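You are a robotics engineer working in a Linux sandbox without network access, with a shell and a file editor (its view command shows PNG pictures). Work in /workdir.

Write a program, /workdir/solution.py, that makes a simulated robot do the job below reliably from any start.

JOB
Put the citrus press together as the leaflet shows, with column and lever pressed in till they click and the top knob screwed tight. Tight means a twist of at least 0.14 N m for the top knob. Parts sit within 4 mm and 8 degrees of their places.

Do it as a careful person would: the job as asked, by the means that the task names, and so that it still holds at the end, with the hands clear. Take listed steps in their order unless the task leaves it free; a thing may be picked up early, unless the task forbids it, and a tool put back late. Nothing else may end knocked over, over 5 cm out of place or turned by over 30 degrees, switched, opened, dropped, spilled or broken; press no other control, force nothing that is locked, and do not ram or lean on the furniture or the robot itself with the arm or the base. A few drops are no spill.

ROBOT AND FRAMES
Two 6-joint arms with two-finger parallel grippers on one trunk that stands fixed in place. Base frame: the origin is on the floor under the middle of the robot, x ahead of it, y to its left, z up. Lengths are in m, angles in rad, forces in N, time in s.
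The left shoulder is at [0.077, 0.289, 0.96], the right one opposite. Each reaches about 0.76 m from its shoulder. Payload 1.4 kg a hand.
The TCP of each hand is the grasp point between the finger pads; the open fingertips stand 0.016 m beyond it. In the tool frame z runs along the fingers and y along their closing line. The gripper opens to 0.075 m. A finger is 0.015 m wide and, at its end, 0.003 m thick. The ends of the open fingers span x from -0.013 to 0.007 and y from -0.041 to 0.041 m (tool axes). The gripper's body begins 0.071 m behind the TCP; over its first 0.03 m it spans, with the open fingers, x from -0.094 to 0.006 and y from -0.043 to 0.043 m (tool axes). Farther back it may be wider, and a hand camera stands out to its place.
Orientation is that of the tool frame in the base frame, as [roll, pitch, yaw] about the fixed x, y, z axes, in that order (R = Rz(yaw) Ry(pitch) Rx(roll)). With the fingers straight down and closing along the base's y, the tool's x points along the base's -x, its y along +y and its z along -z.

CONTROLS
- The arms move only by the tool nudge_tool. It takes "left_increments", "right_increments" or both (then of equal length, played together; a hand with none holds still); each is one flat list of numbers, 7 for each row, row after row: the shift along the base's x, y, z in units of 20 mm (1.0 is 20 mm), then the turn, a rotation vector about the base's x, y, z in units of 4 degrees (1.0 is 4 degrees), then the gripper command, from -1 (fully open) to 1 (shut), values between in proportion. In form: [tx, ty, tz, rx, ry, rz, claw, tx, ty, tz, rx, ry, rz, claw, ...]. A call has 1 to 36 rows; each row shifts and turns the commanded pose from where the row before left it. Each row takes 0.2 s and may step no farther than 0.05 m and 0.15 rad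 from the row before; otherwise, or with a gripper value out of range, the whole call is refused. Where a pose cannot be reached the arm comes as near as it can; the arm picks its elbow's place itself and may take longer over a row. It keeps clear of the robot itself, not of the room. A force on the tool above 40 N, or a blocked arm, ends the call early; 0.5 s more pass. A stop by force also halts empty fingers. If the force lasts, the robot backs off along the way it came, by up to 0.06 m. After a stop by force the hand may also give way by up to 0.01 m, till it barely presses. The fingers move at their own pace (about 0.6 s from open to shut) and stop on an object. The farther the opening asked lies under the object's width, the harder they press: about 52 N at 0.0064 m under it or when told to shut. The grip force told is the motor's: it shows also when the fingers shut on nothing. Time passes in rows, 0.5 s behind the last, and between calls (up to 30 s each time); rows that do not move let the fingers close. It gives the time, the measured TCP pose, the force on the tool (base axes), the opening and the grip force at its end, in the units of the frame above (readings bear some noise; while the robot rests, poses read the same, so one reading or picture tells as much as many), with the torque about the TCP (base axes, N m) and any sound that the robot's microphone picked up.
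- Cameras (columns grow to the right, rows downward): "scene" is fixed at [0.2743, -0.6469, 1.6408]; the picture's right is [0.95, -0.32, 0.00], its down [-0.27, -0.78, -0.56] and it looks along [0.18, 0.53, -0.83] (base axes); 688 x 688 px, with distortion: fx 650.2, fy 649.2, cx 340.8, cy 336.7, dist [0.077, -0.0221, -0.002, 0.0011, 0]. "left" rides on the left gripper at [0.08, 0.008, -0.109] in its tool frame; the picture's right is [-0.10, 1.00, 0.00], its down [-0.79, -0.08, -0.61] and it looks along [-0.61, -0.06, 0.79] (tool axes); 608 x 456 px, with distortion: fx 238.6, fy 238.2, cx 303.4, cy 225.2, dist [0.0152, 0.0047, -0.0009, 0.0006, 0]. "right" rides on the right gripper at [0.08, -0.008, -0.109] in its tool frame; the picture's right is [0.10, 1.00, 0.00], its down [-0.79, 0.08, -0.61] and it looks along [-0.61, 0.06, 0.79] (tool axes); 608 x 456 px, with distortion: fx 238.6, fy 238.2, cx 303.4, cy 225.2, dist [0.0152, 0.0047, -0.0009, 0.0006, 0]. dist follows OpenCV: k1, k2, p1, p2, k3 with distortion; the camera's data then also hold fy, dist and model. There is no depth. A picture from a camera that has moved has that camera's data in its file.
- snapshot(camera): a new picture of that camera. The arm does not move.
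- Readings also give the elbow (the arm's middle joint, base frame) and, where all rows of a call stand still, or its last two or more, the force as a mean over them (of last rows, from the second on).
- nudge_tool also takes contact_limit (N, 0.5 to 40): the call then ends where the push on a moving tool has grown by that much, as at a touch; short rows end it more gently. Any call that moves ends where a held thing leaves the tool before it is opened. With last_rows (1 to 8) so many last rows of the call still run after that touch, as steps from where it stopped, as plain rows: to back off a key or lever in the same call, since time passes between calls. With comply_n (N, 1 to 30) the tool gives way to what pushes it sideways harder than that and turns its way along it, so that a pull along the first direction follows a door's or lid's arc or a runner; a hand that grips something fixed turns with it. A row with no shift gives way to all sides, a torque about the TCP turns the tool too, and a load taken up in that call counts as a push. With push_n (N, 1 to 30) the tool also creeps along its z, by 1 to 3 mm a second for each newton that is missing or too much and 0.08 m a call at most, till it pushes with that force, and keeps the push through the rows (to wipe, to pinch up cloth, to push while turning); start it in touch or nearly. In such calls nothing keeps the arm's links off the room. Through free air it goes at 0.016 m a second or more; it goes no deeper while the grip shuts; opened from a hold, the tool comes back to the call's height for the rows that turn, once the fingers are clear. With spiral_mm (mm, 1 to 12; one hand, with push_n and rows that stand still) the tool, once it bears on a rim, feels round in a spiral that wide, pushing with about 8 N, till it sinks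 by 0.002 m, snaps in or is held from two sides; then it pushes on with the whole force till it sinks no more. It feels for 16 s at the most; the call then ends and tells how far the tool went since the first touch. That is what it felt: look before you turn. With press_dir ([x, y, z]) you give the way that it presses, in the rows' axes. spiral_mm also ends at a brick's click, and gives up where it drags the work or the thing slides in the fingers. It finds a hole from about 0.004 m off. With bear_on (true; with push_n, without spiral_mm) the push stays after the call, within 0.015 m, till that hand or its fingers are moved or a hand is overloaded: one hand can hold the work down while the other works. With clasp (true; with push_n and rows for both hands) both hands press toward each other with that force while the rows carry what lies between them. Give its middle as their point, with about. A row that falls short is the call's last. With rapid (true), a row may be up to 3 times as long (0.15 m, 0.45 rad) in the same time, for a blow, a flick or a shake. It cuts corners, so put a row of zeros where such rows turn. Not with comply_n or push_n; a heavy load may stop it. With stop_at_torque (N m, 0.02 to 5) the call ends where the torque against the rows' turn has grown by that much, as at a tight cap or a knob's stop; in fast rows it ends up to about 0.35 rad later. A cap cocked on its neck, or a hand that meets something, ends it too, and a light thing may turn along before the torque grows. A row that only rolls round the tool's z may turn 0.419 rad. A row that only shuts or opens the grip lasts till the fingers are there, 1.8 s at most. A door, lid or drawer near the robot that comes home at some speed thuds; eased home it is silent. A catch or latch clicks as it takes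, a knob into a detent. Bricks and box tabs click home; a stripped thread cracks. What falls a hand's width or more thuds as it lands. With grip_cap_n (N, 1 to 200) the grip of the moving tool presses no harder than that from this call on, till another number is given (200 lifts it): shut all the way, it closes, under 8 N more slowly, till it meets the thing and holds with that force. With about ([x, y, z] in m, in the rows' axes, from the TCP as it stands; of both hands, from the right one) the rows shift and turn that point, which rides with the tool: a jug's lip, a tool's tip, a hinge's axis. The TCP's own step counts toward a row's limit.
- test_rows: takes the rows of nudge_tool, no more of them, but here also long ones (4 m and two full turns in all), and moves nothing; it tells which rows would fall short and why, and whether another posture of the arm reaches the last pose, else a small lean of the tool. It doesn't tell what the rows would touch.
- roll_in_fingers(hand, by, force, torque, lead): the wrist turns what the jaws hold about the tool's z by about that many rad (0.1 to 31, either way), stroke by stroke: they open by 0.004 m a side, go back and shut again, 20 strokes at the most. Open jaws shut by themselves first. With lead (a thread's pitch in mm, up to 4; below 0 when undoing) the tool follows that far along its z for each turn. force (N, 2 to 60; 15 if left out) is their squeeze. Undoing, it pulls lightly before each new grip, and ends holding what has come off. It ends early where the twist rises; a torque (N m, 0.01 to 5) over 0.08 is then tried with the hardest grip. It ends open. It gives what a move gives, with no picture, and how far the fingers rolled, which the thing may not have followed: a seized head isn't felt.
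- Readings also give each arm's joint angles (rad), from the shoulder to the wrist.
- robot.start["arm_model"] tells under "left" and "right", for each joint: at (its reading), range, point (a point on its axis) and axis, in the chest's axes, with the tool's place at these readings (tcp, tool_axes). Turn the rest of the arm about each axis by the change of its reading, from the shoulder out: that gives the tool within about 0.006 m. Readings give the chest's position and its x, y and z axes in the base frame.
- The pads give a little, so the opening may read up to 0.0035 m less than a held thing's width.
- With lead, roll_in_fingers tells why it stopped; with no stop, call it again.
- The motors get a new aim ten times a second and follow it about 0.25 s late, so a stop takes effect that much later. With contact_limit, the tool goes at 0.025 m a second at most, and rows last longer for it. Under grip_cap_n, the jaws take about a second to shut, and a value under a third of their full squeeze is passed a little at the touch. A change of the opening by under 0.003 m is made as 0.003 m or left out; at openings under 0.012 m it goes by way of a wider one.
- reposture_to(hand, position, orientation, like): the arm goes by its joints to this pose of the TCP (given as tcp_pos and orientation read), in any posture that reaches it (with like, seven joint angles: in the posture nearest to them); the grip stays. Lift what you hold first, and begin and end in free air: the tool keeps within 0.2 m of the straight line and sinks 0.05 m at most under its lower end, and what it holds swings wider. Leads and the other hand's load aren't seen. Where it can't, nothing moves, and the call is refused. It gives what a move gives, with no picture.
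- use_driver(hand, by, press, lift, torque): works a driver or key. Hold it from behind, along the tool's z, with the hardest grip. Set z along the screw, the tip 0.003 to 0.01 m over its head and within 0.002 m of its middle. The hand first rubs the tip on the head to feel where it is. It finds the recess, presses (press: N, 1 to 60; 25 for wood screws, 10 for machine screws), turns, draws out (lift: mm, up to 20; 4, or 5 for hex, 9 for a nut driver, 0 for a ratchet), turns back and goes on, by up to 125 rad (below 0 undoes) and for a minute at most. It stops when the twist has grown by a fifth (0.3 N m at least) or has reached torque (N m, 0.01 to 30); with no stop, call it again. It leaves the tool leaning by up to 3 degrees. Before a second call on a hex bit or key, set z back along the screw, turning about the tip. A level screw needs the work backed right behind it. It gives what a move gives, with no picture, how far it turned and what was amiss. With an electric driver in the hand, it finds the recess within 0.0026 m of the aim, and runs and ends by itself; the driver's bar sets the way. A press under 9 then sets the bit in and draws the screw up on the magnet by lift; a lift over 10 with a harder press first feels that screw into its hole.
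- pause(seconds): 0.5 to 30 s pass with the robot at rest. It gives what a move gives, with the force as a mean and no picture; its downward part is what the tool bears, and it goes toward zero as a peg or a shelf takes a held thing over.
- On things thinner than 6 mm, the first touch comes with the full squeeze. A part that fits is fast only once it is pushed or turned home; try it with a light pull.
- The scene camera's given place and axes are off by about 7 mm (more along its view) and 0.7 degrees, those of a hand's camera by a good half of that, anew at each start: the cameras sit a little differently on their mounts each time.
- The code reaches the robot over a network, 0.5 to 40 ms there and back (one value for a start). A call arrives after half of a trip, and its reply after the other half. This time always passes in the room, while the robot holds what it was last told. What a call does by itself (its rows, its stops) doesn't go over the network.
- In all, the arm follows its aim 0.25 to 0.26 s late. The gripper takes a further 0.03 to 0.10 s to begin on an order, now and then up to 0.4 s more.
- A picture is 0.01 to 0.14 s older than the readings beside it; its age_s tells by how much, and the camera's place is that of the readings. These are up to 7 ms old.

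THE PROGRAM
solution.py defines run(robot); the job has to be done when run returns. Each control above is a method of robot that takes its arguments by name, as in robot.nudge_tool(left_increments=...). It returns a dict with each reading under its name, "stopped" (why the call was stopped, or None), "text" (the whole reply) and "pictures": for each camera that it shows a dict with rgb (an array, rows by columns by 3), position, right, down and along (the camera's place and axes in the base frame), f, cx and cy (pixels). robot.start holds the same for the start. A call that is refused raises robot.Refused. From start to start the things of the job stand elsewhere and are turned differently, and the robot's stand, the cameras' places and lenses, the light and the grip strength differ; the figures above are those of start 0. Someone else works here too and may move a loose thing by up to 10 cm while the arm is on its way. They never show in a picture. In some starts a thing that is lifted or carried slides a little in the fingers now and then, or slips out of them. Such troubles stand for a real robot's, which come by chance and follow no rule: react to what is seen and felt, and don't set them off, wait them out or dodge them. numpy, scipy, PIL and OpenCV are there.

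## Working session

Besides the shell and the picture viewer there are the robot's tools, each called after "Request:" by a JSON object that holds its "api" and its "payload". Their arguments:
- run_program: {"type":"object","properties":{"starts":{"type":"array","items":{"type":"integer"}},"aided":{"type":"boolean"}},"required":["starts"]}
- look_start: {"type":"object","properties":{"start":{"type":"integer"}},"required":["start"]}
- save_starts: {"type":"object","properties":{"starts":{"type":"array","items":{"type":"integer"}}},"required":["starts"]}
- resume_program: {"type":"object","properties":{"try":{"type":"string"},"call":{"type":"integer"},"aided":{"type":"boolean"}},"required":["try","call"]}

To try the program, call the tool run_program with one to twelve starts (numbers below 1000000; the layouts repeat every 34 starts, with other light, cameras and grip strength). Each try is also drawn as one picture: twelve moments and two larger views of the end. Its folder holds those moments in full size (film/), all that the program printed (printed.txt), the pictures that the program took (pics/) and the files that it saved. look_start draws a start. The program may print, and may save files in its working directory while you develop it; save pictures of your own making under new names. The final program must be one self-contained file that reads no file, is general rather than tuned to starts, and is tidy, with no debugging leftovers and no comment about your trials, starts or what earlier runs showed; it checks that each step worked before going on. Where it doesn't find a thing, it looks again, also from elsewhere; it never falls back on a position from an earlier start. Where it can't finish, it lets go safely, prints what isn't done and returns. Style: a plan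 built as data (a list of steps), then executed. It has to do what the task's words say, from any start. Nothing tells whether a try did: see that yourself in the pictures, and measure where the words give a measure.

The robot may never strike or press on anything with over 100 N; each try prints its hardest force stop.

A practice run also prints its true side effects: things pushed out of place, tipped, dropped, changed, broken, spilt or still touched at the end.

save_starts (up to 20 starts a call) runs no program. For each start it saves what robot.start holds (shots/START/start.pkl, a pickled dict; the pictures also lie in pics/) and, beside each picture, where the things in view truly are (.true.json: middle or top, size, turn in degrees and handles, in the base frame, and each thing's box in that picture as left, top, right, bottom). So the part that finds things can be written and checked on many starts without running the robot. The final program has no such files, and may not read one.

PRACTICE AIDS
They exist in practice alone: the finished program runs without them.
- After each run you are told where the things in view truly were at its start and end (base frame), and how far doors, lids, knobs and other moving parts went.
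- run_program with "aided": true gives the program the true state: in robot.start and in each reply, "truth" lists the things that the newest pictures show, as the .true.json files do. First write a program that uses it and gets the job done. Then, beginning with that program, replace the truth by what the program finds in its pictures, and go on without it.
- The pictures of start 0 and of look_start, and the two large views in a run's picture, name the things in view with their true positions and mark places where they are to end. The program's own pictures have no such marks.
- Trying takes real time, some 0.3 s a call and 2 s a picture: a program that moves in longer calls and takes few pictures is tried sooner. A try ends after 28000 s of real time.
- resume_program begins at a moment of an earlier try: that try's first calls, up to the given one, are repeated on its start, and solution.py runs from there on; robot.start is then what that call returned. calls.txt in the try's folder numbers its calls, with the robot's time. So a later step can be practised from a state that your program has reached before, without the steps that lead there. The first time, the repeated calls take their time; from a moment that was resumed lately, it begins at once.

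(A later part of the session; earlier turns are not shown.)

```bash
cd /workdir; cat src/k_fitter.py
```

```text
# ---------------------------------------------------------------- mounting

@dataclass
class Handle:
    """Where a standing part is pinched to press it in: a height on it, the point of the tool that goes there, the opening."""
    height: float
    point: tuple
    opening: float


@dataclass
class Step:
    """A part goes onto its host. It meets the host `entry` above its seat, is brought in `rise` above it and comes to rest at
    `rest` before it is pressed in by its handle or screwed down."""
    part: str
    host: str
    entry: float
    rise: float
    rest: float = 0.0
    grip: float = 200
    handle: Handle = None
    screwed: bool = False


class Fitter:
    def __init__(self, rig):
        self.rig, self.belief, self.hands, self.finder = rig, rig.belief, Hands(rig), Finder(rig)
        self.area, self.clicks_before, self.tried = None, 0, []

    def stand_back(self):
        """Put back what is still held, and get both hands clear."""
        rig, hands = self.rig, self.hands
        with suppress(Snag):
            if hands.holds():
                hands.set_down(hands.origin)
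        for hand in HANDS:
            with suppress(Snag):
                if not (hands.holds() and hands.held.hand == hand):
                    hands.free(hand)
                    rig.park(hand)

    def carry_out(self, action, step):
        """Do one entry of the plan, and after a snag take stock and try anew."""
        self.tried, snagged = [], False
        for _ in range(ATTEMPTS):
            try:
                if snagged:
                    self.take_stock(step)
                return action(self, step)
            except Snag as snag:
                print(f"{step.part}: {snag}")
                log('SNAG',snag)
                snagged = True
        raise Snag(f"the {step.part} gives too much trouble")

    def survey(self, _):
        """Find all things, and learn how the arms' readings are off."""
        self.finder.search()
        for hand in HANDS:
            self.finder.calibrate(hand)
        self.area = cv2.convexHull(np.vstack([carry(self.belief.pose(step.part), PARTS[step.part].hull)[:, :2]
                                              for step in (BASE, *STEPS)]).astype(np.float32))[:, 0]

    def bring_near(self, step):
        """Move a part to a free spot if those that go on before it would cut it off."""
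        coming = [(PARTS[before.part], self.seat(before)) for before in STEPS[:STEPS.index(step)]]

        def ways():
            return Ways(self.belief, step.part, self.seat(step), step.rise, self.area, self.hands.held, self.tried, coming)

        self.finder.search()
        leg = not self.hands.held and ways().gets_cut_off() and ways().best(direct=False)
        if leg:
            self.tried.append(leg)
            self.hands.take(step.part, leg, step.grip)
        if self.hands.held:
            leg = ways().best(direct=False)
            self.hands.set_down(leg.goal if leg else self.hands.origin)

    def fit(self, step):
        """Mount a part and make it fast."""
        self.get_bearings(step)
        if self.hands.held or not self.seated(step):
            self.mount(step)
        if step.handle and not self.clicked():
            self.press_home(step)
        if step.screwed:
            self.screw(step)
        self.belief.hand_over(step.part, step.host)

    def get_bearings(self, step):
        """Find anew whatever is no longer seen where it was."""
        rig, belief, finder = self.rig, self.belief, self.finder
        rig.look("scene")
        if rig.missed["base"] > 1:
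            finder.find_base(finder.tour([], ()))
        if not self.hands.held:
            finder.search()
            for name in belief.parts(None):
                if rig.missed[name] > 1 and name != "base" and not (name == step.part and self.seated(step)):
                    spot = carry(belief.pose(name), PARTS[name].mesh.centre)
                    log('doubted',name)
                    belief.forget(name)
                    finder.search(finder.close_ups(spot), [name])

    def take_stock(self, step):
        """After a snag: get the hands free and find out where the part has got to."""
        rig, hands, belief, name = self.rig, self.hands, self.belief, step.part
        for hand in HANDS:
            rig.anchor(hand)
        if hands.holds():
            return rig.park(other_hand(hands.held.hand))
        last = belief.pose(name) if name in belief.local else None
        if hands.held:
            hands.give_up()
        for hand in HANDS:
            hands.free(hand)
        if last is None or self.area is None:
            return
        seat = self.seat(step)
        belief.forget(name)
        on_host = np.linalg.norm(last[:2, 3] - seat[:2, 3]) < 0.02
        views = self.finder.close_ups(carry(seat, PARTS[name].mesh.centre) if on_host else
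                                      np.r_[carry(last, PARTS[name].mesh.centre)[:2], TABLE_TOP + 0.02])
        heights = np.arange(step.rest, min(last[2, 3] - seat[2, 3], step.entry) + 0.012, 0.012)
        if not (on_host and self.finder.find_among(name, [last] + [raised(seat, height) for height in heights], views)):
            self.finder.search(views, [name])

    def seat(self, step):
        """The pose that the part is to have, reckoned from its host."""
        host, base = PARTS[step.host], self.belief.pose("base")
        if self.belief.carrier.get(step.host) is None:
            return base @ PARTS[step.part].seat
        frame = min(self.belief.pose(step.host) @ host.alike @ inv(host.seat), key=lambda T: gap(T, base)[1])
        if host.turns > 4:
            frame = pose(self.belief.pose(step.host)[:3, 3], base[:3, :3]) @ inv(host.seat)
        return frame @ PARTS[step.part].seat

    def off_seat(self, step):
        seat, lies = self.seat(step), self.belief.pose(step.part)
        return min((twist_between(seat, T) for T in lies @ PARTS[step.part].alike), key=lambda twist: twist[3:] @ twist[3:])

    def seated(self, step):
        off = self.off_seat(step)
        return np.linalg.norm(off[:2]) < 0.0035 and -0.004 < off[2] < step.rest + 0.0035 and np.linalg.norm(off[3:]) < 7 * DEG

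    def next_leg(self, step, daring):
        held = self.hands.held
        ways = Ways(self.belief, step.part, self.seat(step), step.rise, self.area, held, self.tried, daring=daring)
        unfit = held and (held.skew or sum(leg is held for leg in self.tried) > 2)
        return (unfit and ways.best(direct=False)) or ways.best()

    def mount(self, step):
        """Take the part and bring it to its seat, by way of the table if no one grasp will do."""
        rig, hands = self.rig, self.hands
        for _ in range(8):
            off = self.off_seat(step)
            if hands.held and np.linalg.norm(off[:2]) < 0.015 and off[2] < step.rise - 0.005:
                rig.slide(hands.held.hand, raised(rig.tool(hands.held.hand), step.rise - off[2]), 0.007)
            leg = self.next_leg(step, 0) or self.next_leg(step, 1)
            if not (leg or hands.held):
                raise Snag(f"no way to bring the {step.part} to its seat")
            self.tried.append(hands.held or leg)
            if not hands.held:
                hands.take(step.part, leg, step.grip)
            elif leg and leg.final:
                return self.insert(step, leg)
            else:
                hands.set_down(leg.goal if leg else hands.origin)
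        raise Snag(f"no grasp brings the {step.part} to its seat")

    def insert(self, step, leg):
        rig, hands, belief, hand, name = self.rig, self.hands, self.belief, leg.hand, step.part
        turn, helper = inv(self.seat(step)) @ leg.goal, other_hand(hand)

        def at(height):
            return hands.tool_for(raised(self.seat(step) @ turn, height))

        def height():
            return self.off_seat(step)[2]

        def sunk_to(level, pushes, guided=False):
            for force, stir in pushes:
                if height() < level:
                    break
                if guided:
                    belief.unsettle(hand, spread_of(1, 0.4))
                    belief.pin(name, step.host, at(height()) @ belief.local[name], spread_of((0.6, 0.6, 50), 2))
                rig.trim(hand, -self.off_seat(step)[:3] * (1, 1, 0))
                rig.press(hand, at(height() - 0.001), force, stir, 2 + int(stir / 0.00025))
                self.trace(step, level)
            return height() < level

        hands.reach(hand, at(step.rise))
        hands.look_at_held()
        rig.slide(hand, at(step.entry + 0.008))
        self.clicks_before, watched = rig.clicks, False
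        for attempt in range(4):
            hands.look_at_held([step.host])
            belief.unsettle(hand, spread_of(1.2, 0.5))
            if watched:
                rig.look(helper, [name, step.host])
            watched = hands.watch(helper, carry(self.seat(step), (0, 0, step.entry + 0.005)), hand, watched) or watched
            rig.look(helper if watched else "scene", [name, step.host])
            if rig.missed["base"] > 1:
                raise Snag("the base is not where it was")
            rig.settle(hand, at(step.entry + 0.003), point=belief.local[name][:3, 3])
            rig.slide(hand, at(step.entry - 0.001), 0.002)
            self.trace(step, step.entry - 0.001)
            if sunk_to(max(step.entry - 0.006, step.rest + 0.002), FEELING):
                break
            rig.slide(hand, at(step.entry + 0.008))
        else:
            raise Snag(f"the {name} does not go in")
        for level in np.arange(step.rest, height() - 0.002, 0.025)[::-1]:
            rig.slide(hand, at(level), 0.007)
            self.trace(step, level)
            if not sunk_to(level + 0.008, UNJAMMING, step.host == "column"):
                raise Snag(f"the {name} jams")
        rig.press(hand, at(step.rest), 4)
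        self.trace(step, 0)
        if step.screwed:
            self.start_thread(hand, at(step.rest))
        elif step.handle:
            self.bear_down(hand, 21, 0.003)
        hands.let_go()
        hands.withdraw(hand)
        belief.loosen(name, spread_of((2, 2, 3), 1.3))
        rig.look(hand, [name])
        if watched:
            rig.look(helper, [name])
        self.trace(step, 0)
        if not self.seated(step) or rig.missed[name] > 1:
            raise Snag(f"the {name} is not on its seat")

    def trace(self, step, level):
        pass

    def clicked(self):
        return self.rig.clicks > self.clicks_before

    def bear_down(self, hand, most, give):
        """Push down harder and harder till a click is heard, the part slides in the fingers or the arm is strained too far."""
        rig, goal = self.rig, self.rig.tool(hand)
        for force in np.arange(9, min(most, 0.36 / rig.strain(hand, rig.joints(hand))), 3.7):
            if self.clicked() or rig.tool(hand)[2, 3] < goal[2, 3] - give - 0.002:
                break
            rig.jab(hand, goal, force)
            log('jab',force,tw(goal,rig.tool(hand)),self.clicked())

    def press_home(self, step):
        """Pinch a part that stands loose in its socket from above, and press it in."""
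        rig, hands, belief, name, handle = self.rig, self.hands, self.belief, step.part, step.handle
        spot, options = carry(belief.pose(name), (0, 0, handle.height)), []
        for hand in HANDS:
            room = rig.room(hand, alone=True)
            for tilt, turn in itertools.product(np.arange(10, 91, 5) * DEG, np.arange(-90, 91, 15) * DEG):
                axes = aimed(np.arctan2(*(spot - SHOULDER[hand])[1::-1]) + turn, tilt)
                tool = pose(spot - axes @ handle.point, axes)
                q = room.arm.joints(np.array([tool, raised(tool, 0.03)]))
                if leeway(q).min() > 0.2 and room.clearance(q, handle.opening, True).min() > 0.001:
                    options.append((rig.strain(hand, q[0]) * rig.chance.uniform(1, 1.2) + 0.001 * abs(turn), hand, tool))
        if not options:
            raise Snag(f"no way to press the {name} in")
        _, hand, tool = min(options, key=lambda option: option[0])
        grasp = inv(belief.pose(name)) @ tool
        rig.park(other_hand(hand))
        rig.jaws(hand, handle.opening, 200)
        hands.enter(hand, belief.pose(name) @ grasp, [name])
        rig.settle(hand, belief.pose(name) @ grasp, 0.001, tries=4)
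        rig.jaws(hand, 0.0)
        self.bear_down(hand, 48, 0.007)
        rig.jaws(hand, handle.opening)
        hands.withdraw(hand)
        rig.look(hand, [name])
        if not self.clicked():
            raise Snag(f"the {name} does not click")

    def start_thread(self, hand, tool):
        """Turn the held knob onto its thread as far as the arm can."""
        rig, name = self.rig, self.hands.name
        axis, room = pose(self.belief.pose(name)[:3, 3]), rig.room(hand, [name])
        q = room.arm.joints(np.array([axis @ rot_z(-k * 6 * DEG) @ inv(axis) @ tool for k in range(1, 9)]))
        able = leeway(q) > 0.15
        able[able] = room.clearance(q[able], rig.opening(hand) + PICK_GAP) > 0.008
        if able[0]:
            rig.follow(hand, q[np.cumprod(able) > 0])

    def screw(self, step):
        """Run the knob down with a light grip that slips when it is home, then twist it tight with a firm one."""
        rig, hands, belief, name = self.rig, self.hands, self.belief, step.part
        sweep = widest_sweep(belief, name, self.seat(step))
        if sweep is None:
            raise Snag(f"no way to turn the {name}")
        hand, span, wide = sweep.hand, sweep.first - sweep.last, jaw_gap(sweep.width, PICK_GAP)
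        middle = sweep.first - span / 2

        def at(angle):
            return sweep.tool(belief.pose(name)[:3, 3], angle)

        def swing(end):
            start = middle + wrap(heading(rig.tool(hand) @ inv(sweep.grasp)) - middle)
            angles = np.linspace(start, end, 40)
            q = belief.arms[hand].joints(np.array([at(angle) for angle in angles]))
            way = np.r_[0, np.cumsum(np.nan_to_num(abs(np.diff(q, axis=0)).max(1)))]
            angles = np.interp(way[-1] * eased(1 + int(way[-1] / 0.12)), way, angles)
            return rig.follow(hand, belief.arms[hand].joints(np.array([at(angle) for angle in angles])))

        def regrip(end):
            rig.jaws(hand, wide, 200)
            ended = swing(end)
            if ended:
                raise Snag(ended)

        def height():
            belief.loosen(name, spread_of((0.1, 0.1, 1.5), 0.1))
            rig.look(hand, [name])
            return self.off_seat(step)[2]

        def twisted_tight():
            start = middle + min(span / 2, 25 * DEG)
            swing(start)
            swing(start - 3 * DEG)
            idle = max(rig.twisting(hand), 0.05)
            rig.jaws(hand, 0.0, 40)
            for angle in start - np.arange(4 * DEG, min(span, 42 * DEG), 1.2 * DEG):
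                if swing(angle) or rig.twisting(hand) > idle + TIGHT:
                    break
            tight = rig.twisting(hand) > idle + TIGHT
            log('tight',tight,idle,rig.twisting(hand),(start-angle)/DEG)
            regrip(middle)
            return tight

        rig.park(other_hand(hand))
        rig.jaws(hand, wide, 200)
        hands.enter(hand, at(middle), [name])
        for _ in range(14):
            rig.settle(hand, at(middle), 0.0015, 0.002, tries=2)
            to_go = height() / PITCH * 2 * np.pi
            log('to go',to_go)
            if to_go < 4 and twisted_tight():
                return hands.withdraw(hand)
            swing(sweep.first)
            strokes = int(np.clip(to_go / span + 1, 1, 9 / span + 1))
            for stroke in range(strokes):
                rig.jaws(hand, 0.0, 12)
                if swing(sweep.last) or stroke == strokes - 1:
                    break
                regrip(sweep.first)
            rig.jaws(hand, wide, 200)
            rig.look(hand, [name])
            regrip(middle)
        raise Snag(f"the {name} does not get tight")


PITCH, TIGHT, ATTEMPTS = 1.25 * MM, 0.28, 8
FEELING = [(2, 0), (3, 0), (3, 0.001), (3, 0.0015), (4, 0.002), (4, 0.0035), (6, 0.002)]
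UNJAMMING = [(5, 0), (7, 0.002), (10, 0.003)]

BASE = Step("base", "table", 0.0, 0.0)
STEPS = [
    Step("column", "base", 0.027, 0.045, rest=0.001, handle=Handle(0.211, (0.003, 0, 0.012), 0.022)),
    Step("cup", "base", 0.003, 0.03, grip=20),
    Step("spacer", "column", 0.177, 0.2),
    Step("ring arm", "column", 0.137, 0.16),
    Step("funnel", "ring arm", 0.022, 0.045, grip=30),
    Step("strainer", "funnel", 0.012, 0.04, grip=25),
    Step("spring", "column", 0.11, 0.133, grip=20),
    Step("head", "column", 0.062, 0.085),
    Step("buffer", "column", 0.017, 0.04, grip=20),
    Step("knob", "column", 0.012, 0.025, rest=0.008, screwed=True),
    Step("lever", "head", 0.0206, 0.035, rest=0.001, handle=Handle(0.108, (-0.003, 0, 0.004), 0.04)),
]
PLAN = [(Fitter.survey, BASE), *((Fitter.bring_near, step) for step in STEPS[1:]), *((Fitter.fit, step) for step in STEPS)]


def run(robot):
    fitter, left = Fitter(Rig(robot)), list(PLAN)
    try:
        while left:
            fitter.carry_out(*left[0])
            left.pop(0)
    except Snag as snag:
        print(f"Stopped: {snag}. Not done: {', '.join(step.part for action, step in left if action is Fitter.fit)}.")
    fitter.stand_back()
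```

```bash
cd /workdir; cat src/g_ways.py src/j_hands.py
```

```text
# ---------------------------------------------------------------- choosing grasps

PICK_RISE, PICK_GAP, DROP_GAP = 0.05, 0.014, 0.010
SKEWS = np.array([-48, -36, -24, -12, 12, 24, 36, 48]) * DEG


def jaw_gap(width, extra):
    return min(FULL_OPEN, width + extra)


def raised(T, height):
    return shift(z=height) @ T


def askew(tools, angles):
    """Tool poses turned about the upright through the middle of their pads."""
    turn, out = turning(2, angles), tools.copy()
    pads = 0.008 * tools[..., :3, 2]
    out[..., :3, :3] = turn @ tools[..., :3, :3]
    out[..., :3, 3] += pads - (turn @ pads[..., None])[..., 0]
    return out


def tightness(clearance, daring):
    return np.where(clearance > 0.002 - 0.003 * daring, 2 * np.maximum(1 - clearance / 0.014, 0) ** 2, np.inf)


def table_cost(grasps, widths, poses, extra, daring):
    """For each grasp and each pose of a part: the cost of coming close to the table. Fingers may point no higher than level."""
    levels, back = np.unique(np.round(poses[:, 2], 5), axis=0, return_inverse=True)
    lowest = np.zeros((len(grasps), len(levels)))
    for row, (grasp, width) in enumerate(zip(grasps, widths)):
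        points, radii = gripper_balls(round(jaw_gap(width, extra), 3), True)
        lowest[row] = ((levels[:, :3] @ carry(grasp, points).T - radii).min(1) + levels[:, 3]) * (levels @ grasp[:, 2] < 0.1)
    return tightness(lowest - TABLE_TOP, daring)[:, back.ravel()]


class Access:
    """What it costs one hand to go straight down to a part with each of some grasps, for each of some poses of the part.
    With skews, the hand comes turned by each of them as well, and the part is to swing into line as the fingers close.
    The more daring, the less room is asked for, at the joints' stops and round the hand."""

    def __init__(self, room, grasps, widths, poses, rise, extra, daring, spare=0.06, skews=(0.0,)):
        self.room, self.grasps, self.widths, self.extra, self.daring = room, grasps, widths, extra, daring
        self.poses, self.skews = np.tile(poses, (len(skews), 1, 1)), np.repeat(skews, len(poses))
        self.heights = np.linspace(0, rise, 3 + int(rise / 0.04))
        self.cost = np.full((len(grasps), len(self.poses)), np.inf)
        self.stage = np.zeros(self.cost.shape, np.int8)
        self.low = table_cost(grasps, widths, self.poses, extra, daring)
        able = np.isfinite(self.low)
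        for rows, columns in (part.T for part in np.array_split(np.argwhere(able), 1 + able.sum() // 10000)):
            q = self.postures(rows, columns, self.heights[[0, len(self.heights) // 2, -1]])
            room_left = leeway(q).min(1)
            awkward = 3 * np.maximum(0.35 - room_left, 0) + 0.1 * np.nan_to_num(q[:, 0, 4:] ** 2).sum(1)
            awkward += self.low[rows, columns] + 2 * abs(self.skews[columns]) + 0.7 * (self.skews[columns] != 0)
            self.cost[rows, columns] = np.where(room_left > spare - 0.05 * daring, awkward, np.inf)

    def best_column(self, row):
        return np.where(self.stage[row] == 2, self.cost[row], np.inf).argmin()

    def postures(self, rows, columns, heights):
        tools = askew(self.poses[columns] @ self.grasps[rows], self.skews[columns])
        return self.room.arm.joints(tools[:, None] + heights[:, None, None] * np.outer(np.eye(4)[2], np.eye(4)[3]))

    def firm_up(self, rows, columns):
        """Take these entries one stage further: a rough look at the lowest pose first, then a close one along the way."""
        stages = np.where(np.isfinite(self.cost[rows, columns]), self.stage[rows, columns], 2)
        stages[(stages == 1) & (np.cumsum(stages == 1) > 40)] = 2
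        for width, fine in itertools.product(np.unique(self.widths[rows]), (0, 1)):
            chosen = (self.widths[rows] == width) & (stages == fine)
            at = rows[chosen], columns[chosen]
            if chosen.any():
                q = self.postures(*at, self.heights if fine else self.heights[:1])
                price = tightness(self.room.clearance(q, jaw_gap(width, self.extra), bool(fine)).min(1), self.daring)
                self.cost[at] += np.maximum(price - self.low[at], 0) if fine else np.where(np.isinf(price), np.inf, 0)
                self.stage[at] += 1


def cheapest_grasps(price, accesses, count=1):
    """The grasps with the least total cost over the accesses, fully checked, as rows and their totals."""
    for impatience in np.linspace(0, 2, 100) ** 2:
        costs = [access.cost + impatience * (access.stage < 2) for access in accesses]
        total = price + sum(cost.min(1) for cost in costs)
        rows = np.argsort(total)[:400]
        rows = rows[np.isfinite(total[rows])]
        columns = [cost[rows].argmin(1) for cost in costs]
        checked = np.all([access.stage[rows, at] == 2 for access, at in zip(accesses, columns)], 0)
        if checked[:count].all():
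            break
        for access, at in zip(accesses, columns):
            access.firm_up(rows, at)
    return rows[checked][:count], total[rows[checked][:count]]


@dataclass
class Leg:
    """One carry. The grasp is the tool's pose in the part's frame turned by `variant`, and so is the goal."""
    hand: str
    grasp: np.ndarray
    width: float
    variant: np.ndarray
    goal: np.ndarray
    cost: float
    final: bool
    skew: float = 0.0


class Ways:
    """The ways to get one part to its seat: at once, or by way of a free spot on the table. What is `coming` will stand in
    the way by the time the part goes onto its seat."""

    def __init__(self, belief, name, seat, rise, area, held=None, shunned=(), coming=(), daring=0):
        self.belief, self.part, self.seat, self.area, self.coming = belief, PARTS[name], seat, area, coming
        self.rise, self.held, self.lies, self.daring = rise, held, belief.pose(name), daring
        self.grasps, price, self.widths = self.part.grasps
        self.price = price + sum(0.5 * (self.widths == leg.width) * (abs(self.grasps - leg.grasp).max((1, 2)) < 0.3)
                                 for leg in shunned)
        self.in_hand = held and inv(belief.local[name] @ held.variant)

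    def room(self, hand, later=False):
        return Room(self.belief, hand, [self.part.name], coming=self.coming if later else ())

    def picks(self, later=False):
        return [Access(self.room(hand, later), self.grasps, self.widths, self.lies @ self.part.alike, PICK_RISE, PICK_GAP,
                       self.daring - later) for hand in HANDS]

    def skewed_picks(self):
        if self.part.turns > 4 and abs(self.lies[2, 2]) > 0.9:
            return []
        return [Access(Room(self.belief, hand), self.grasps, self.widths, self.lies @ self.part.alike, PICK_RISE, FULL_OPEN,
                       self.daring, 0.02, SKEWS) for hand in HANDS]

    @cached_property
    def sources(self):
        return [] if self.held else self.picks()

    @cached_property
    def sinks(self):
        return [Access(self.room(hand, True), self.grasps, self.widths, self.seat @ self.part.alike, self.rise, DROP_GAP,
                       self.daring) for hand in HANDS]

    def least_cost(self, accesses):
        return min((cost for access in accesses for cost in cheapest_grasps(self.price, [access])[1]), default=np.inf)

    def gets_cut_off(self):
        """Whether the part will be out of reach, or nearly, once that which is coming stands there."""
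        later = self.least_cost(self.picks(True))
        return later > 2.5 and min(self.least_cost(self.sources) + 0.7, 9) < later

    def best(self, direct=True):
        """The cheapest first leg; the more roundabout ways are thought of only while there is no good one."""
        options = [lambda: direct and self.direct(), lambda: self.by_table(self.sources, self.part.rest)]
        if not self.held:
            options.append(lambda: self.by_table(self.skewed_picks(), self.part.rest))
        if self.part.turns <= 4:
            options += [lambda rest=rest: self.by_table(self.sources, rest) for rest in self.part.falls[1:]]
        legs = []
        for rank, option in enumerate(options):
            if min((leg.cost for leg in legs), default=np.inf) > 3 + rank:
                legs += filter(None, [option()])
        return min(legs, key=lambda leg: leg.cost, default=None)

    def leg(self, source, row, goal, cost, final):
        if self.held:
            return Leg(self.held.hand, self.in_hand, self.held.width, self.held.variant, goal, cost, final)
        column = source.best_column(row)
        return Leg(source.room.arm.hand, self.grasps[row], self.widths[row], self.part.alike[column % self.part.turns], goal, cost,
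                   final, source.skews[column])

    def held_access(self, poses, rise, spare):
        return Access(self.room(self.held.hand), self.in_hand[None], np.array([self.held.width]), poses, rise, DROP_GAP,
                      self.daring, spare)

    def direct(self):
        if self.held:
            sink = self.held_access(self.seat @ self.part.alike, self.rise, 0.02)
            options = [(None, sink, cheapest_grasps(np.zeros(1), [sink]))]
        else:
            options = [(*ends, cheapest_grasps(self.price, ends)) for ends in zip(self.sources, self.sinks)]
        legs = [self.leg(source, row, sink.poses[sink.best_column(row)], cost, True)
                for source, sink, found in options for row, cost in zip(*found)]
        return min(legs, key=lambda leg: leg.cost, default=None)

    def spots(self, rest, count=260):
        """Poses in which the part can rest clear of all else, each in several like variants, and a cost for each."""
        chance, room = np.random.default_rng(2), self.room("left", True)
        low, high = self.area.min(0), self.area.max(0)
        outline = carry(rest, self.part.hull[::3])
        middle = shift(*-carry(rest, self.part.balance)[:2])
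        spots, costs = [], []
        for _ in range(12 * count):
            spot = shift(*chance.uniform(low, high), TABLE_TOP) @ rot_z(chance.uniform(-np.pi, np.pi)) @ middle
            points = carry(spot, outline)
            if all(cv2.pointPolygonTest(self.area, tuple(p), False) > 0 for p in points[::5, :2]):
                free = room.to_things(points)
                if free > 0.02:
                    spots.append(spot @ rest)
                    costs.append(25 * (0.05 - free))
            if len(spots) == count:
                break
        variants = self.part.alike[::max(1, self.part.turns // 12)]
        return np.reshape(spots, (-1, 1, 4, 4)) @ variants, np.array(costs)

    def by_table(self, sources, rest):
        spots, crowding = self.spots(rest)
        if not len(spots):
            return None
        poses = spots.reshape(-1, 4, 4)

        def onward(end, later, rise, extra):
            low = table_cost(self.grasps, self.widths, spots[0], extra, self.daring).min(1)
            rows, price = cheapest_grasps(self.price + low, [end], 120)
            room = self.room(end.room.arm.hand, later)
            return end, rows, price - low[rows], Access(room, self.grasps[rows], self.widths[rows], poses, rise, extra, self.daring)

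        firsts = ([(None, [0], np.zeros(1), self.held_access(poses, 0.04, 0.06))] if self.held else
                  [onward(source, False, 0.04, DROP_GAP) for source in sources])
        seconds = [onward(sink, True, PICK_RISE, PICK_GAP) for sink in self.sinks]
        sides = [[option for option in side if len(option[1])] for side in (firsts, seconds)]
        if not all(sides):
            return None
        for impatience in np.linspace(0, 2, 80) ** 2:
            tables = [np.vstack([price[:, None] + access.cost + impatience * (2 - access.stage) / 2 for _, _, price, access in side])
                      for side in sides]
            tables = [table.reshape(len(table), len(spots), -1) for table in tables]
            total = crowding + sum(table.min((0, 2)) for table in tables)
            ranked = np.argsort(total)[:60]
            ranked = ranked[np.isfinite(total[ranked])]
            if not len(ranked):
                return None
            sure, chosen = True, []
            for side, table in zip(sides, tables):
                lines, variant = np.divmod(table[:, ranked].transpose(1, 0, 2).reshape(len(ranked), -1).argmin(1), spots.shape[1])
                columns = ranked * spots.shape[1] + variant
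                for end, rows, _, access in side:
                    mine = (lines >= 0) & (lines < len(rows))
                    if mine[0]:
                        sure &= access.stage[lines[0], columns[0]] == 2
                        chosen.append((end, rows[lines[0]], poses[columns[0]]))
                    access.firm_up(lines[mine], columns[mine])
                    lines = lines - len(rows)
            if sure:
                return self.leg(*chosen[0], total[ranked[0]] + 1, False)
        return None


@dataclass
class Sweep:
    """A grasp of an upright round part, and the headings between which the hand can swing it."""
    hand: str
    grasp: np.ndarray
    width: float
    first: float
    last: float

    def tool(self, place, angle):
        return pose(place) @ rot_z(angle) @ self.grasp


def widest_sweep(belief, name, seat):
    """The best way to turn a part clockwise, stroke by stroke, till it is down on its seat; None if there is none."""
    pace, options = 7.5 * DEG, []
    headings = np.array([pose(seat[:3, 3]) @ rot_z(k * pace) for k in range(48)])
    for hand in HANDS:
        room = Room(belief, hand, [name])
        for grasp, price, width in zip(*PARTS[name].grasps):
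            q = room.arm.joints(headings @ grasp)
            able = (leeway(q) > 0.13) & (abs(q[:, 4]) < 1.15) & (grasp[2, 2] < -0.1)
            tips = carry(grasp, gripper_balls(round(width, 3), True)[0])[:, 2].min()
            if price < 1.8 and tips > 0.003 and able.sum() > 2:
                able[able] = room.clearance(q[able], jaw_gap(width, PICK_GAP)) > 0.004
                runs = ndimage.label(np.r_[able, able])[0]
                run = np.flatnonzero(runs == np.bincount(runs[runs > 0], minlength=2).argmax())[:40]
                if able.sum() > 2 and len(run) > 2:
                    merit = np.log(len(run)) - 0.5 * price + 100 * min(tips, 0.006)
                    options.append((merit, Sweep(hand, grasp, width, run[-1] * pace, run[0] * pace)))
    return max(options, key=lambda option: option[0], default=(0, None))[1]


# ---------------------------------------------------------------- taking and setting down

class Hands:
    """Takes parts up, looks at them in the fingers and sets them down."""

    def __init__(self, rig):
        self.rig, self.belief = rig, rig.belief
        self.name, self.held, self.origin = None, None, None

    def reach(self, hand, tool, ignore=()):
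        q = self.belief.arms[hand].joints(tool)
        if leeway(q) < 0:
            raise Snag("out of reach")
        self.rig.travel(hand, q, ignore)

    def roomiest(self, hand, tool, width):
        """The opening with which the fingers pass down to a grasp with the most room."""
        room, tools = self.rig.room(hand), np.array([raised(tool, height) for height in np.linspace(0, 0.03, 5)])

        def worth(opening):
            points, radii = gripper_balls(round(opening, 3), True)
            return min(room.to_things(placed(tools, points), radii).min(), 0.008) - 0.03 * opening

        return max((jaw_gap(width, extra) for extra in (0.01, 0.014, 0.018, 0.024)), key=worth)

    def take(self, name, leg, force):
        rig, belief, hand = self.rig, self.belief, leg.hand

        def grasp(height=0.0):
            return raised(askew(belief.pose(name) @ leg.variant @ leg.grasp, leg.skew), height)

        rig.park(other_hand(hand))
        rig.jaws(hand, FULL_OPEN if leg.skew else self.roomiest(hand, grasp(), leg.width), 200)
        self.reach(hand, grasp(PICK_RISE))
        for height, margin, within in ((0.025, 3.0, 0.002), (0.0, 1.0, 0.0015)):
            belief.loosen(name, spread_of((margin, margin, 0), (0, 0, margin * (PARTS[name].turns < 9))))
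            fit = rig.look(hand, [name]).get(name)
            if fit and fit.seen > 30 and fit.support < 0.55 * PARTS[name].crisp:
                raise Snag(f"the {name} is not where it was")
            ended = rig.slide(hand, grasp(height))
            if ended:
                raise Snag(ended)
            rig.settle(hand, grasp(height), within, 0.0015 + height / 5, tries=3)
        if gap(rig.tool(hand), grasp())[0] > 0.005:
            raise Snag(f"the fingers do not get round the {name}")
        rig.jaws(hand, 0.0, force)
        if not max(leg.width - 0.005, 0.0005) < rig.opening(hand) < leg.width + (0.025 if leg.skew else 0.003):
            raise Snag(f"the fingers did not close on the {name}")
        if leg.skew:
            leg = replace(leg, width=max(leg.width, rig.opening(hand)))
            self.see_swing(name, leg)
        self.name, self.held, self.origin = name, leg, belief.pose(name) @ leg.variant
        belief.hand_over(name, hand)
        belief.loosen(name, belief.in_fingers(name, (0.5, 3, 0.5), (3, 1, 3)))
        if not leg.skew:
            square = belief.in_fingers(name, (50, 0.3, 50), (0.7, 50, 0.7))
            belief.pin(name, hand, rig.tool(hand) @ inv(leg.variant @ leg.grasp), square)
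        belief.arms[hand].mass = PARTS[name].mass
        rig.slide(hand, raised(rig.tool(hand), PICK_RISE))
        self.look_at_held()

    def see_swing(self, name, leg):
        """See how far a part that was pinched askew has swung into line."""
        view, lies, doubt = self.rig.picture(leg.hand), self.belief.pose(name), resting_doubt(name, 5, 6)
        square = lies @ leg.variant @ leg.grasp
        fits = [Fit(view, PARTS[name].mesh, askew(square, share * leg.skew) @ inv(square) @ lies, doubt) for share in (1, 0.7, 0.35, 0)]
        self.belief.put(name, level(max(fits, key=lambda fit: fit.support)), doubt)
        self.rig.study(view, [name])

    def holds(self):
        return self.held is not None and self.rig.opening(self.held.hand) > max(self.held.width - (0.02 if self.held.skew else 0.007), 0.0005)

    def check_hold(self):
        if not self.holds():
            raise Snag(f"the {self.name} slipped out of the fingers")

    def look_at_held(self, others=()):
        self.check_hold()
        self.belief.loosen(self.name, self.belief.in_fingers(self.name, (1.5, 0.1, 1.5), (0.3, 2.5, 0.3)))
        self.rig.look(self.held.hand, [self.name, *others])

    def tool_for(self, goal):
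        self.check_hold()
        return goal @ inv(self.belief.local[self.name] @ self.held.variant)

    def set_down(self, goal):
        rig, hand, name, variant = self.rig, self.held.hand, self.name, self.held.variant
        self.reach(hand, self.tool_for(raised(goal, 0.04)))
        self.look_at_held()
        rig.slide(hand, self.tool_for(raised(goal, 0.008)))
        rig.settle(hand, self.tool_for(raised(goal, 0.005)), 0.003, 0.0015, tries=3)
        rig.slide(hand, self.tool_for(raised(goal, -0.005)), 0.004)
        self.let_go()
        self.belief.put(name, goal @ inv(variant), resting_doubt(name, 4, 4))
        self.withdraw(hand)
        rig.look(hand, [name])

    def let_go(self):
        rig, hand = self.rig, self.held.hand
        self.belief.hand_over(self.name, None)
        self.belief.arms[hand].mass = 0.0
        rig.slide(hand, rig.tool(hand))
        rig.jaws(hand, jaw_gap(self.held.width, PICK_GAP), 200)
        self.name, self.held = None, None

    def give_up(self):
        """The held part is gone from the fingers."""
        self.belief.forget(self.name)
        self.belief.arms[self.held.hand].mass = 0.0
        self.name, self.held = None, None

    def free(self, hand):
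        """Open the fingers if they are shut on something, and get them away from whatever is near."""
        rig = self.rig
        if rig.asked[hand] == 0:
            rig.jaws(hand, jaw_gap(rig.opening(hand), PICK_GAP), 200)
        if rig.room(hand, alone=True).clearance(rig.joints(hand), rig.opening(hand)) < 0.015:
            self.withdraw(hand)

    def way_out(self, hand, tool):
        """The tool pose at the end of the freest straight way out of this one, for the open fingers."""
        room, options = self.rig.room(hand), [(-1.0, tool)]
        for back, up, length in itertools.product((0, 1, 3), (0, 1), (0.03, 0.06)):
            if back or up:
                way = unit(up * UP - back * tool[:3, 2])
                tools = np.array([shift(*way * d) @ tool for d in np.linspace(0.004, length, 8)])
                q = room.arm.joints(tools)
                if leeway(q).min() > 0:
                    clear = np.minimum(room.clearance(q, self.rig.opening(hand), True), 0.02)
                    options.append((4 * min(clear.min(), 0.004) + clear[-1] + 0.3 * clear.mean() + 0.01 * length, tools[-1]))
        return max(options, key=lambda option: option[0])[1]

    def withdraw(self, hand):
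        self.rig.slide(hand, self.way_out(hand, self.rig.tool(hand)), 0.015)

    def enter(self, hand, tool, names):
        """Bring the open fingers round the first of the named parts, and look on the way."""
        local = inv(self.belief.pose(names[0])) @ tool
        self.reach(hand, self.way_out(hand, tool))
        self.rig.look(hand, names)
        self.rig.slide(hand, self.belief.pose(names[0]) @ local)

    def watch(self, hand, target, worker, anew):
        """Bring the free hand's camera to where it sees the target past the working arm, and from another side than that arm's
        camera or, when it is to look anew, than before."""
        rig = self.rig
        q, rays, aside = rig.viewpoints(hand, target, (0.17, 0.22, 0.28, 0.36))
        centres, radii = arm_balls(self.belief, worker, rig.opening(worker), loaded=False)
        lines = target + unit(rays)[:, None] * np.linspace(0.025, 0.2, 12)[:, None]
        past = np.minimum(Room.to_balls(lines, 0.0, centres, radii), 0.02)
        known = unit(self.belief.pose((hand if anew else worker) + " camera")[:3, 3] - target)
        score = (60 * past - 6 * np.linalg.norm(rays, axis=1) - (4 if anew else 1.5) * abs(unit(rays) @ known) - 0.4 * aside
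                 - 2 * abs(unit(rays)[:, 2] - 0.3) - 0.1 * np.linalg.norm(q - rig.joints(hand), axis=1))
        return rig.travel_to_best(hand, q, score)
```

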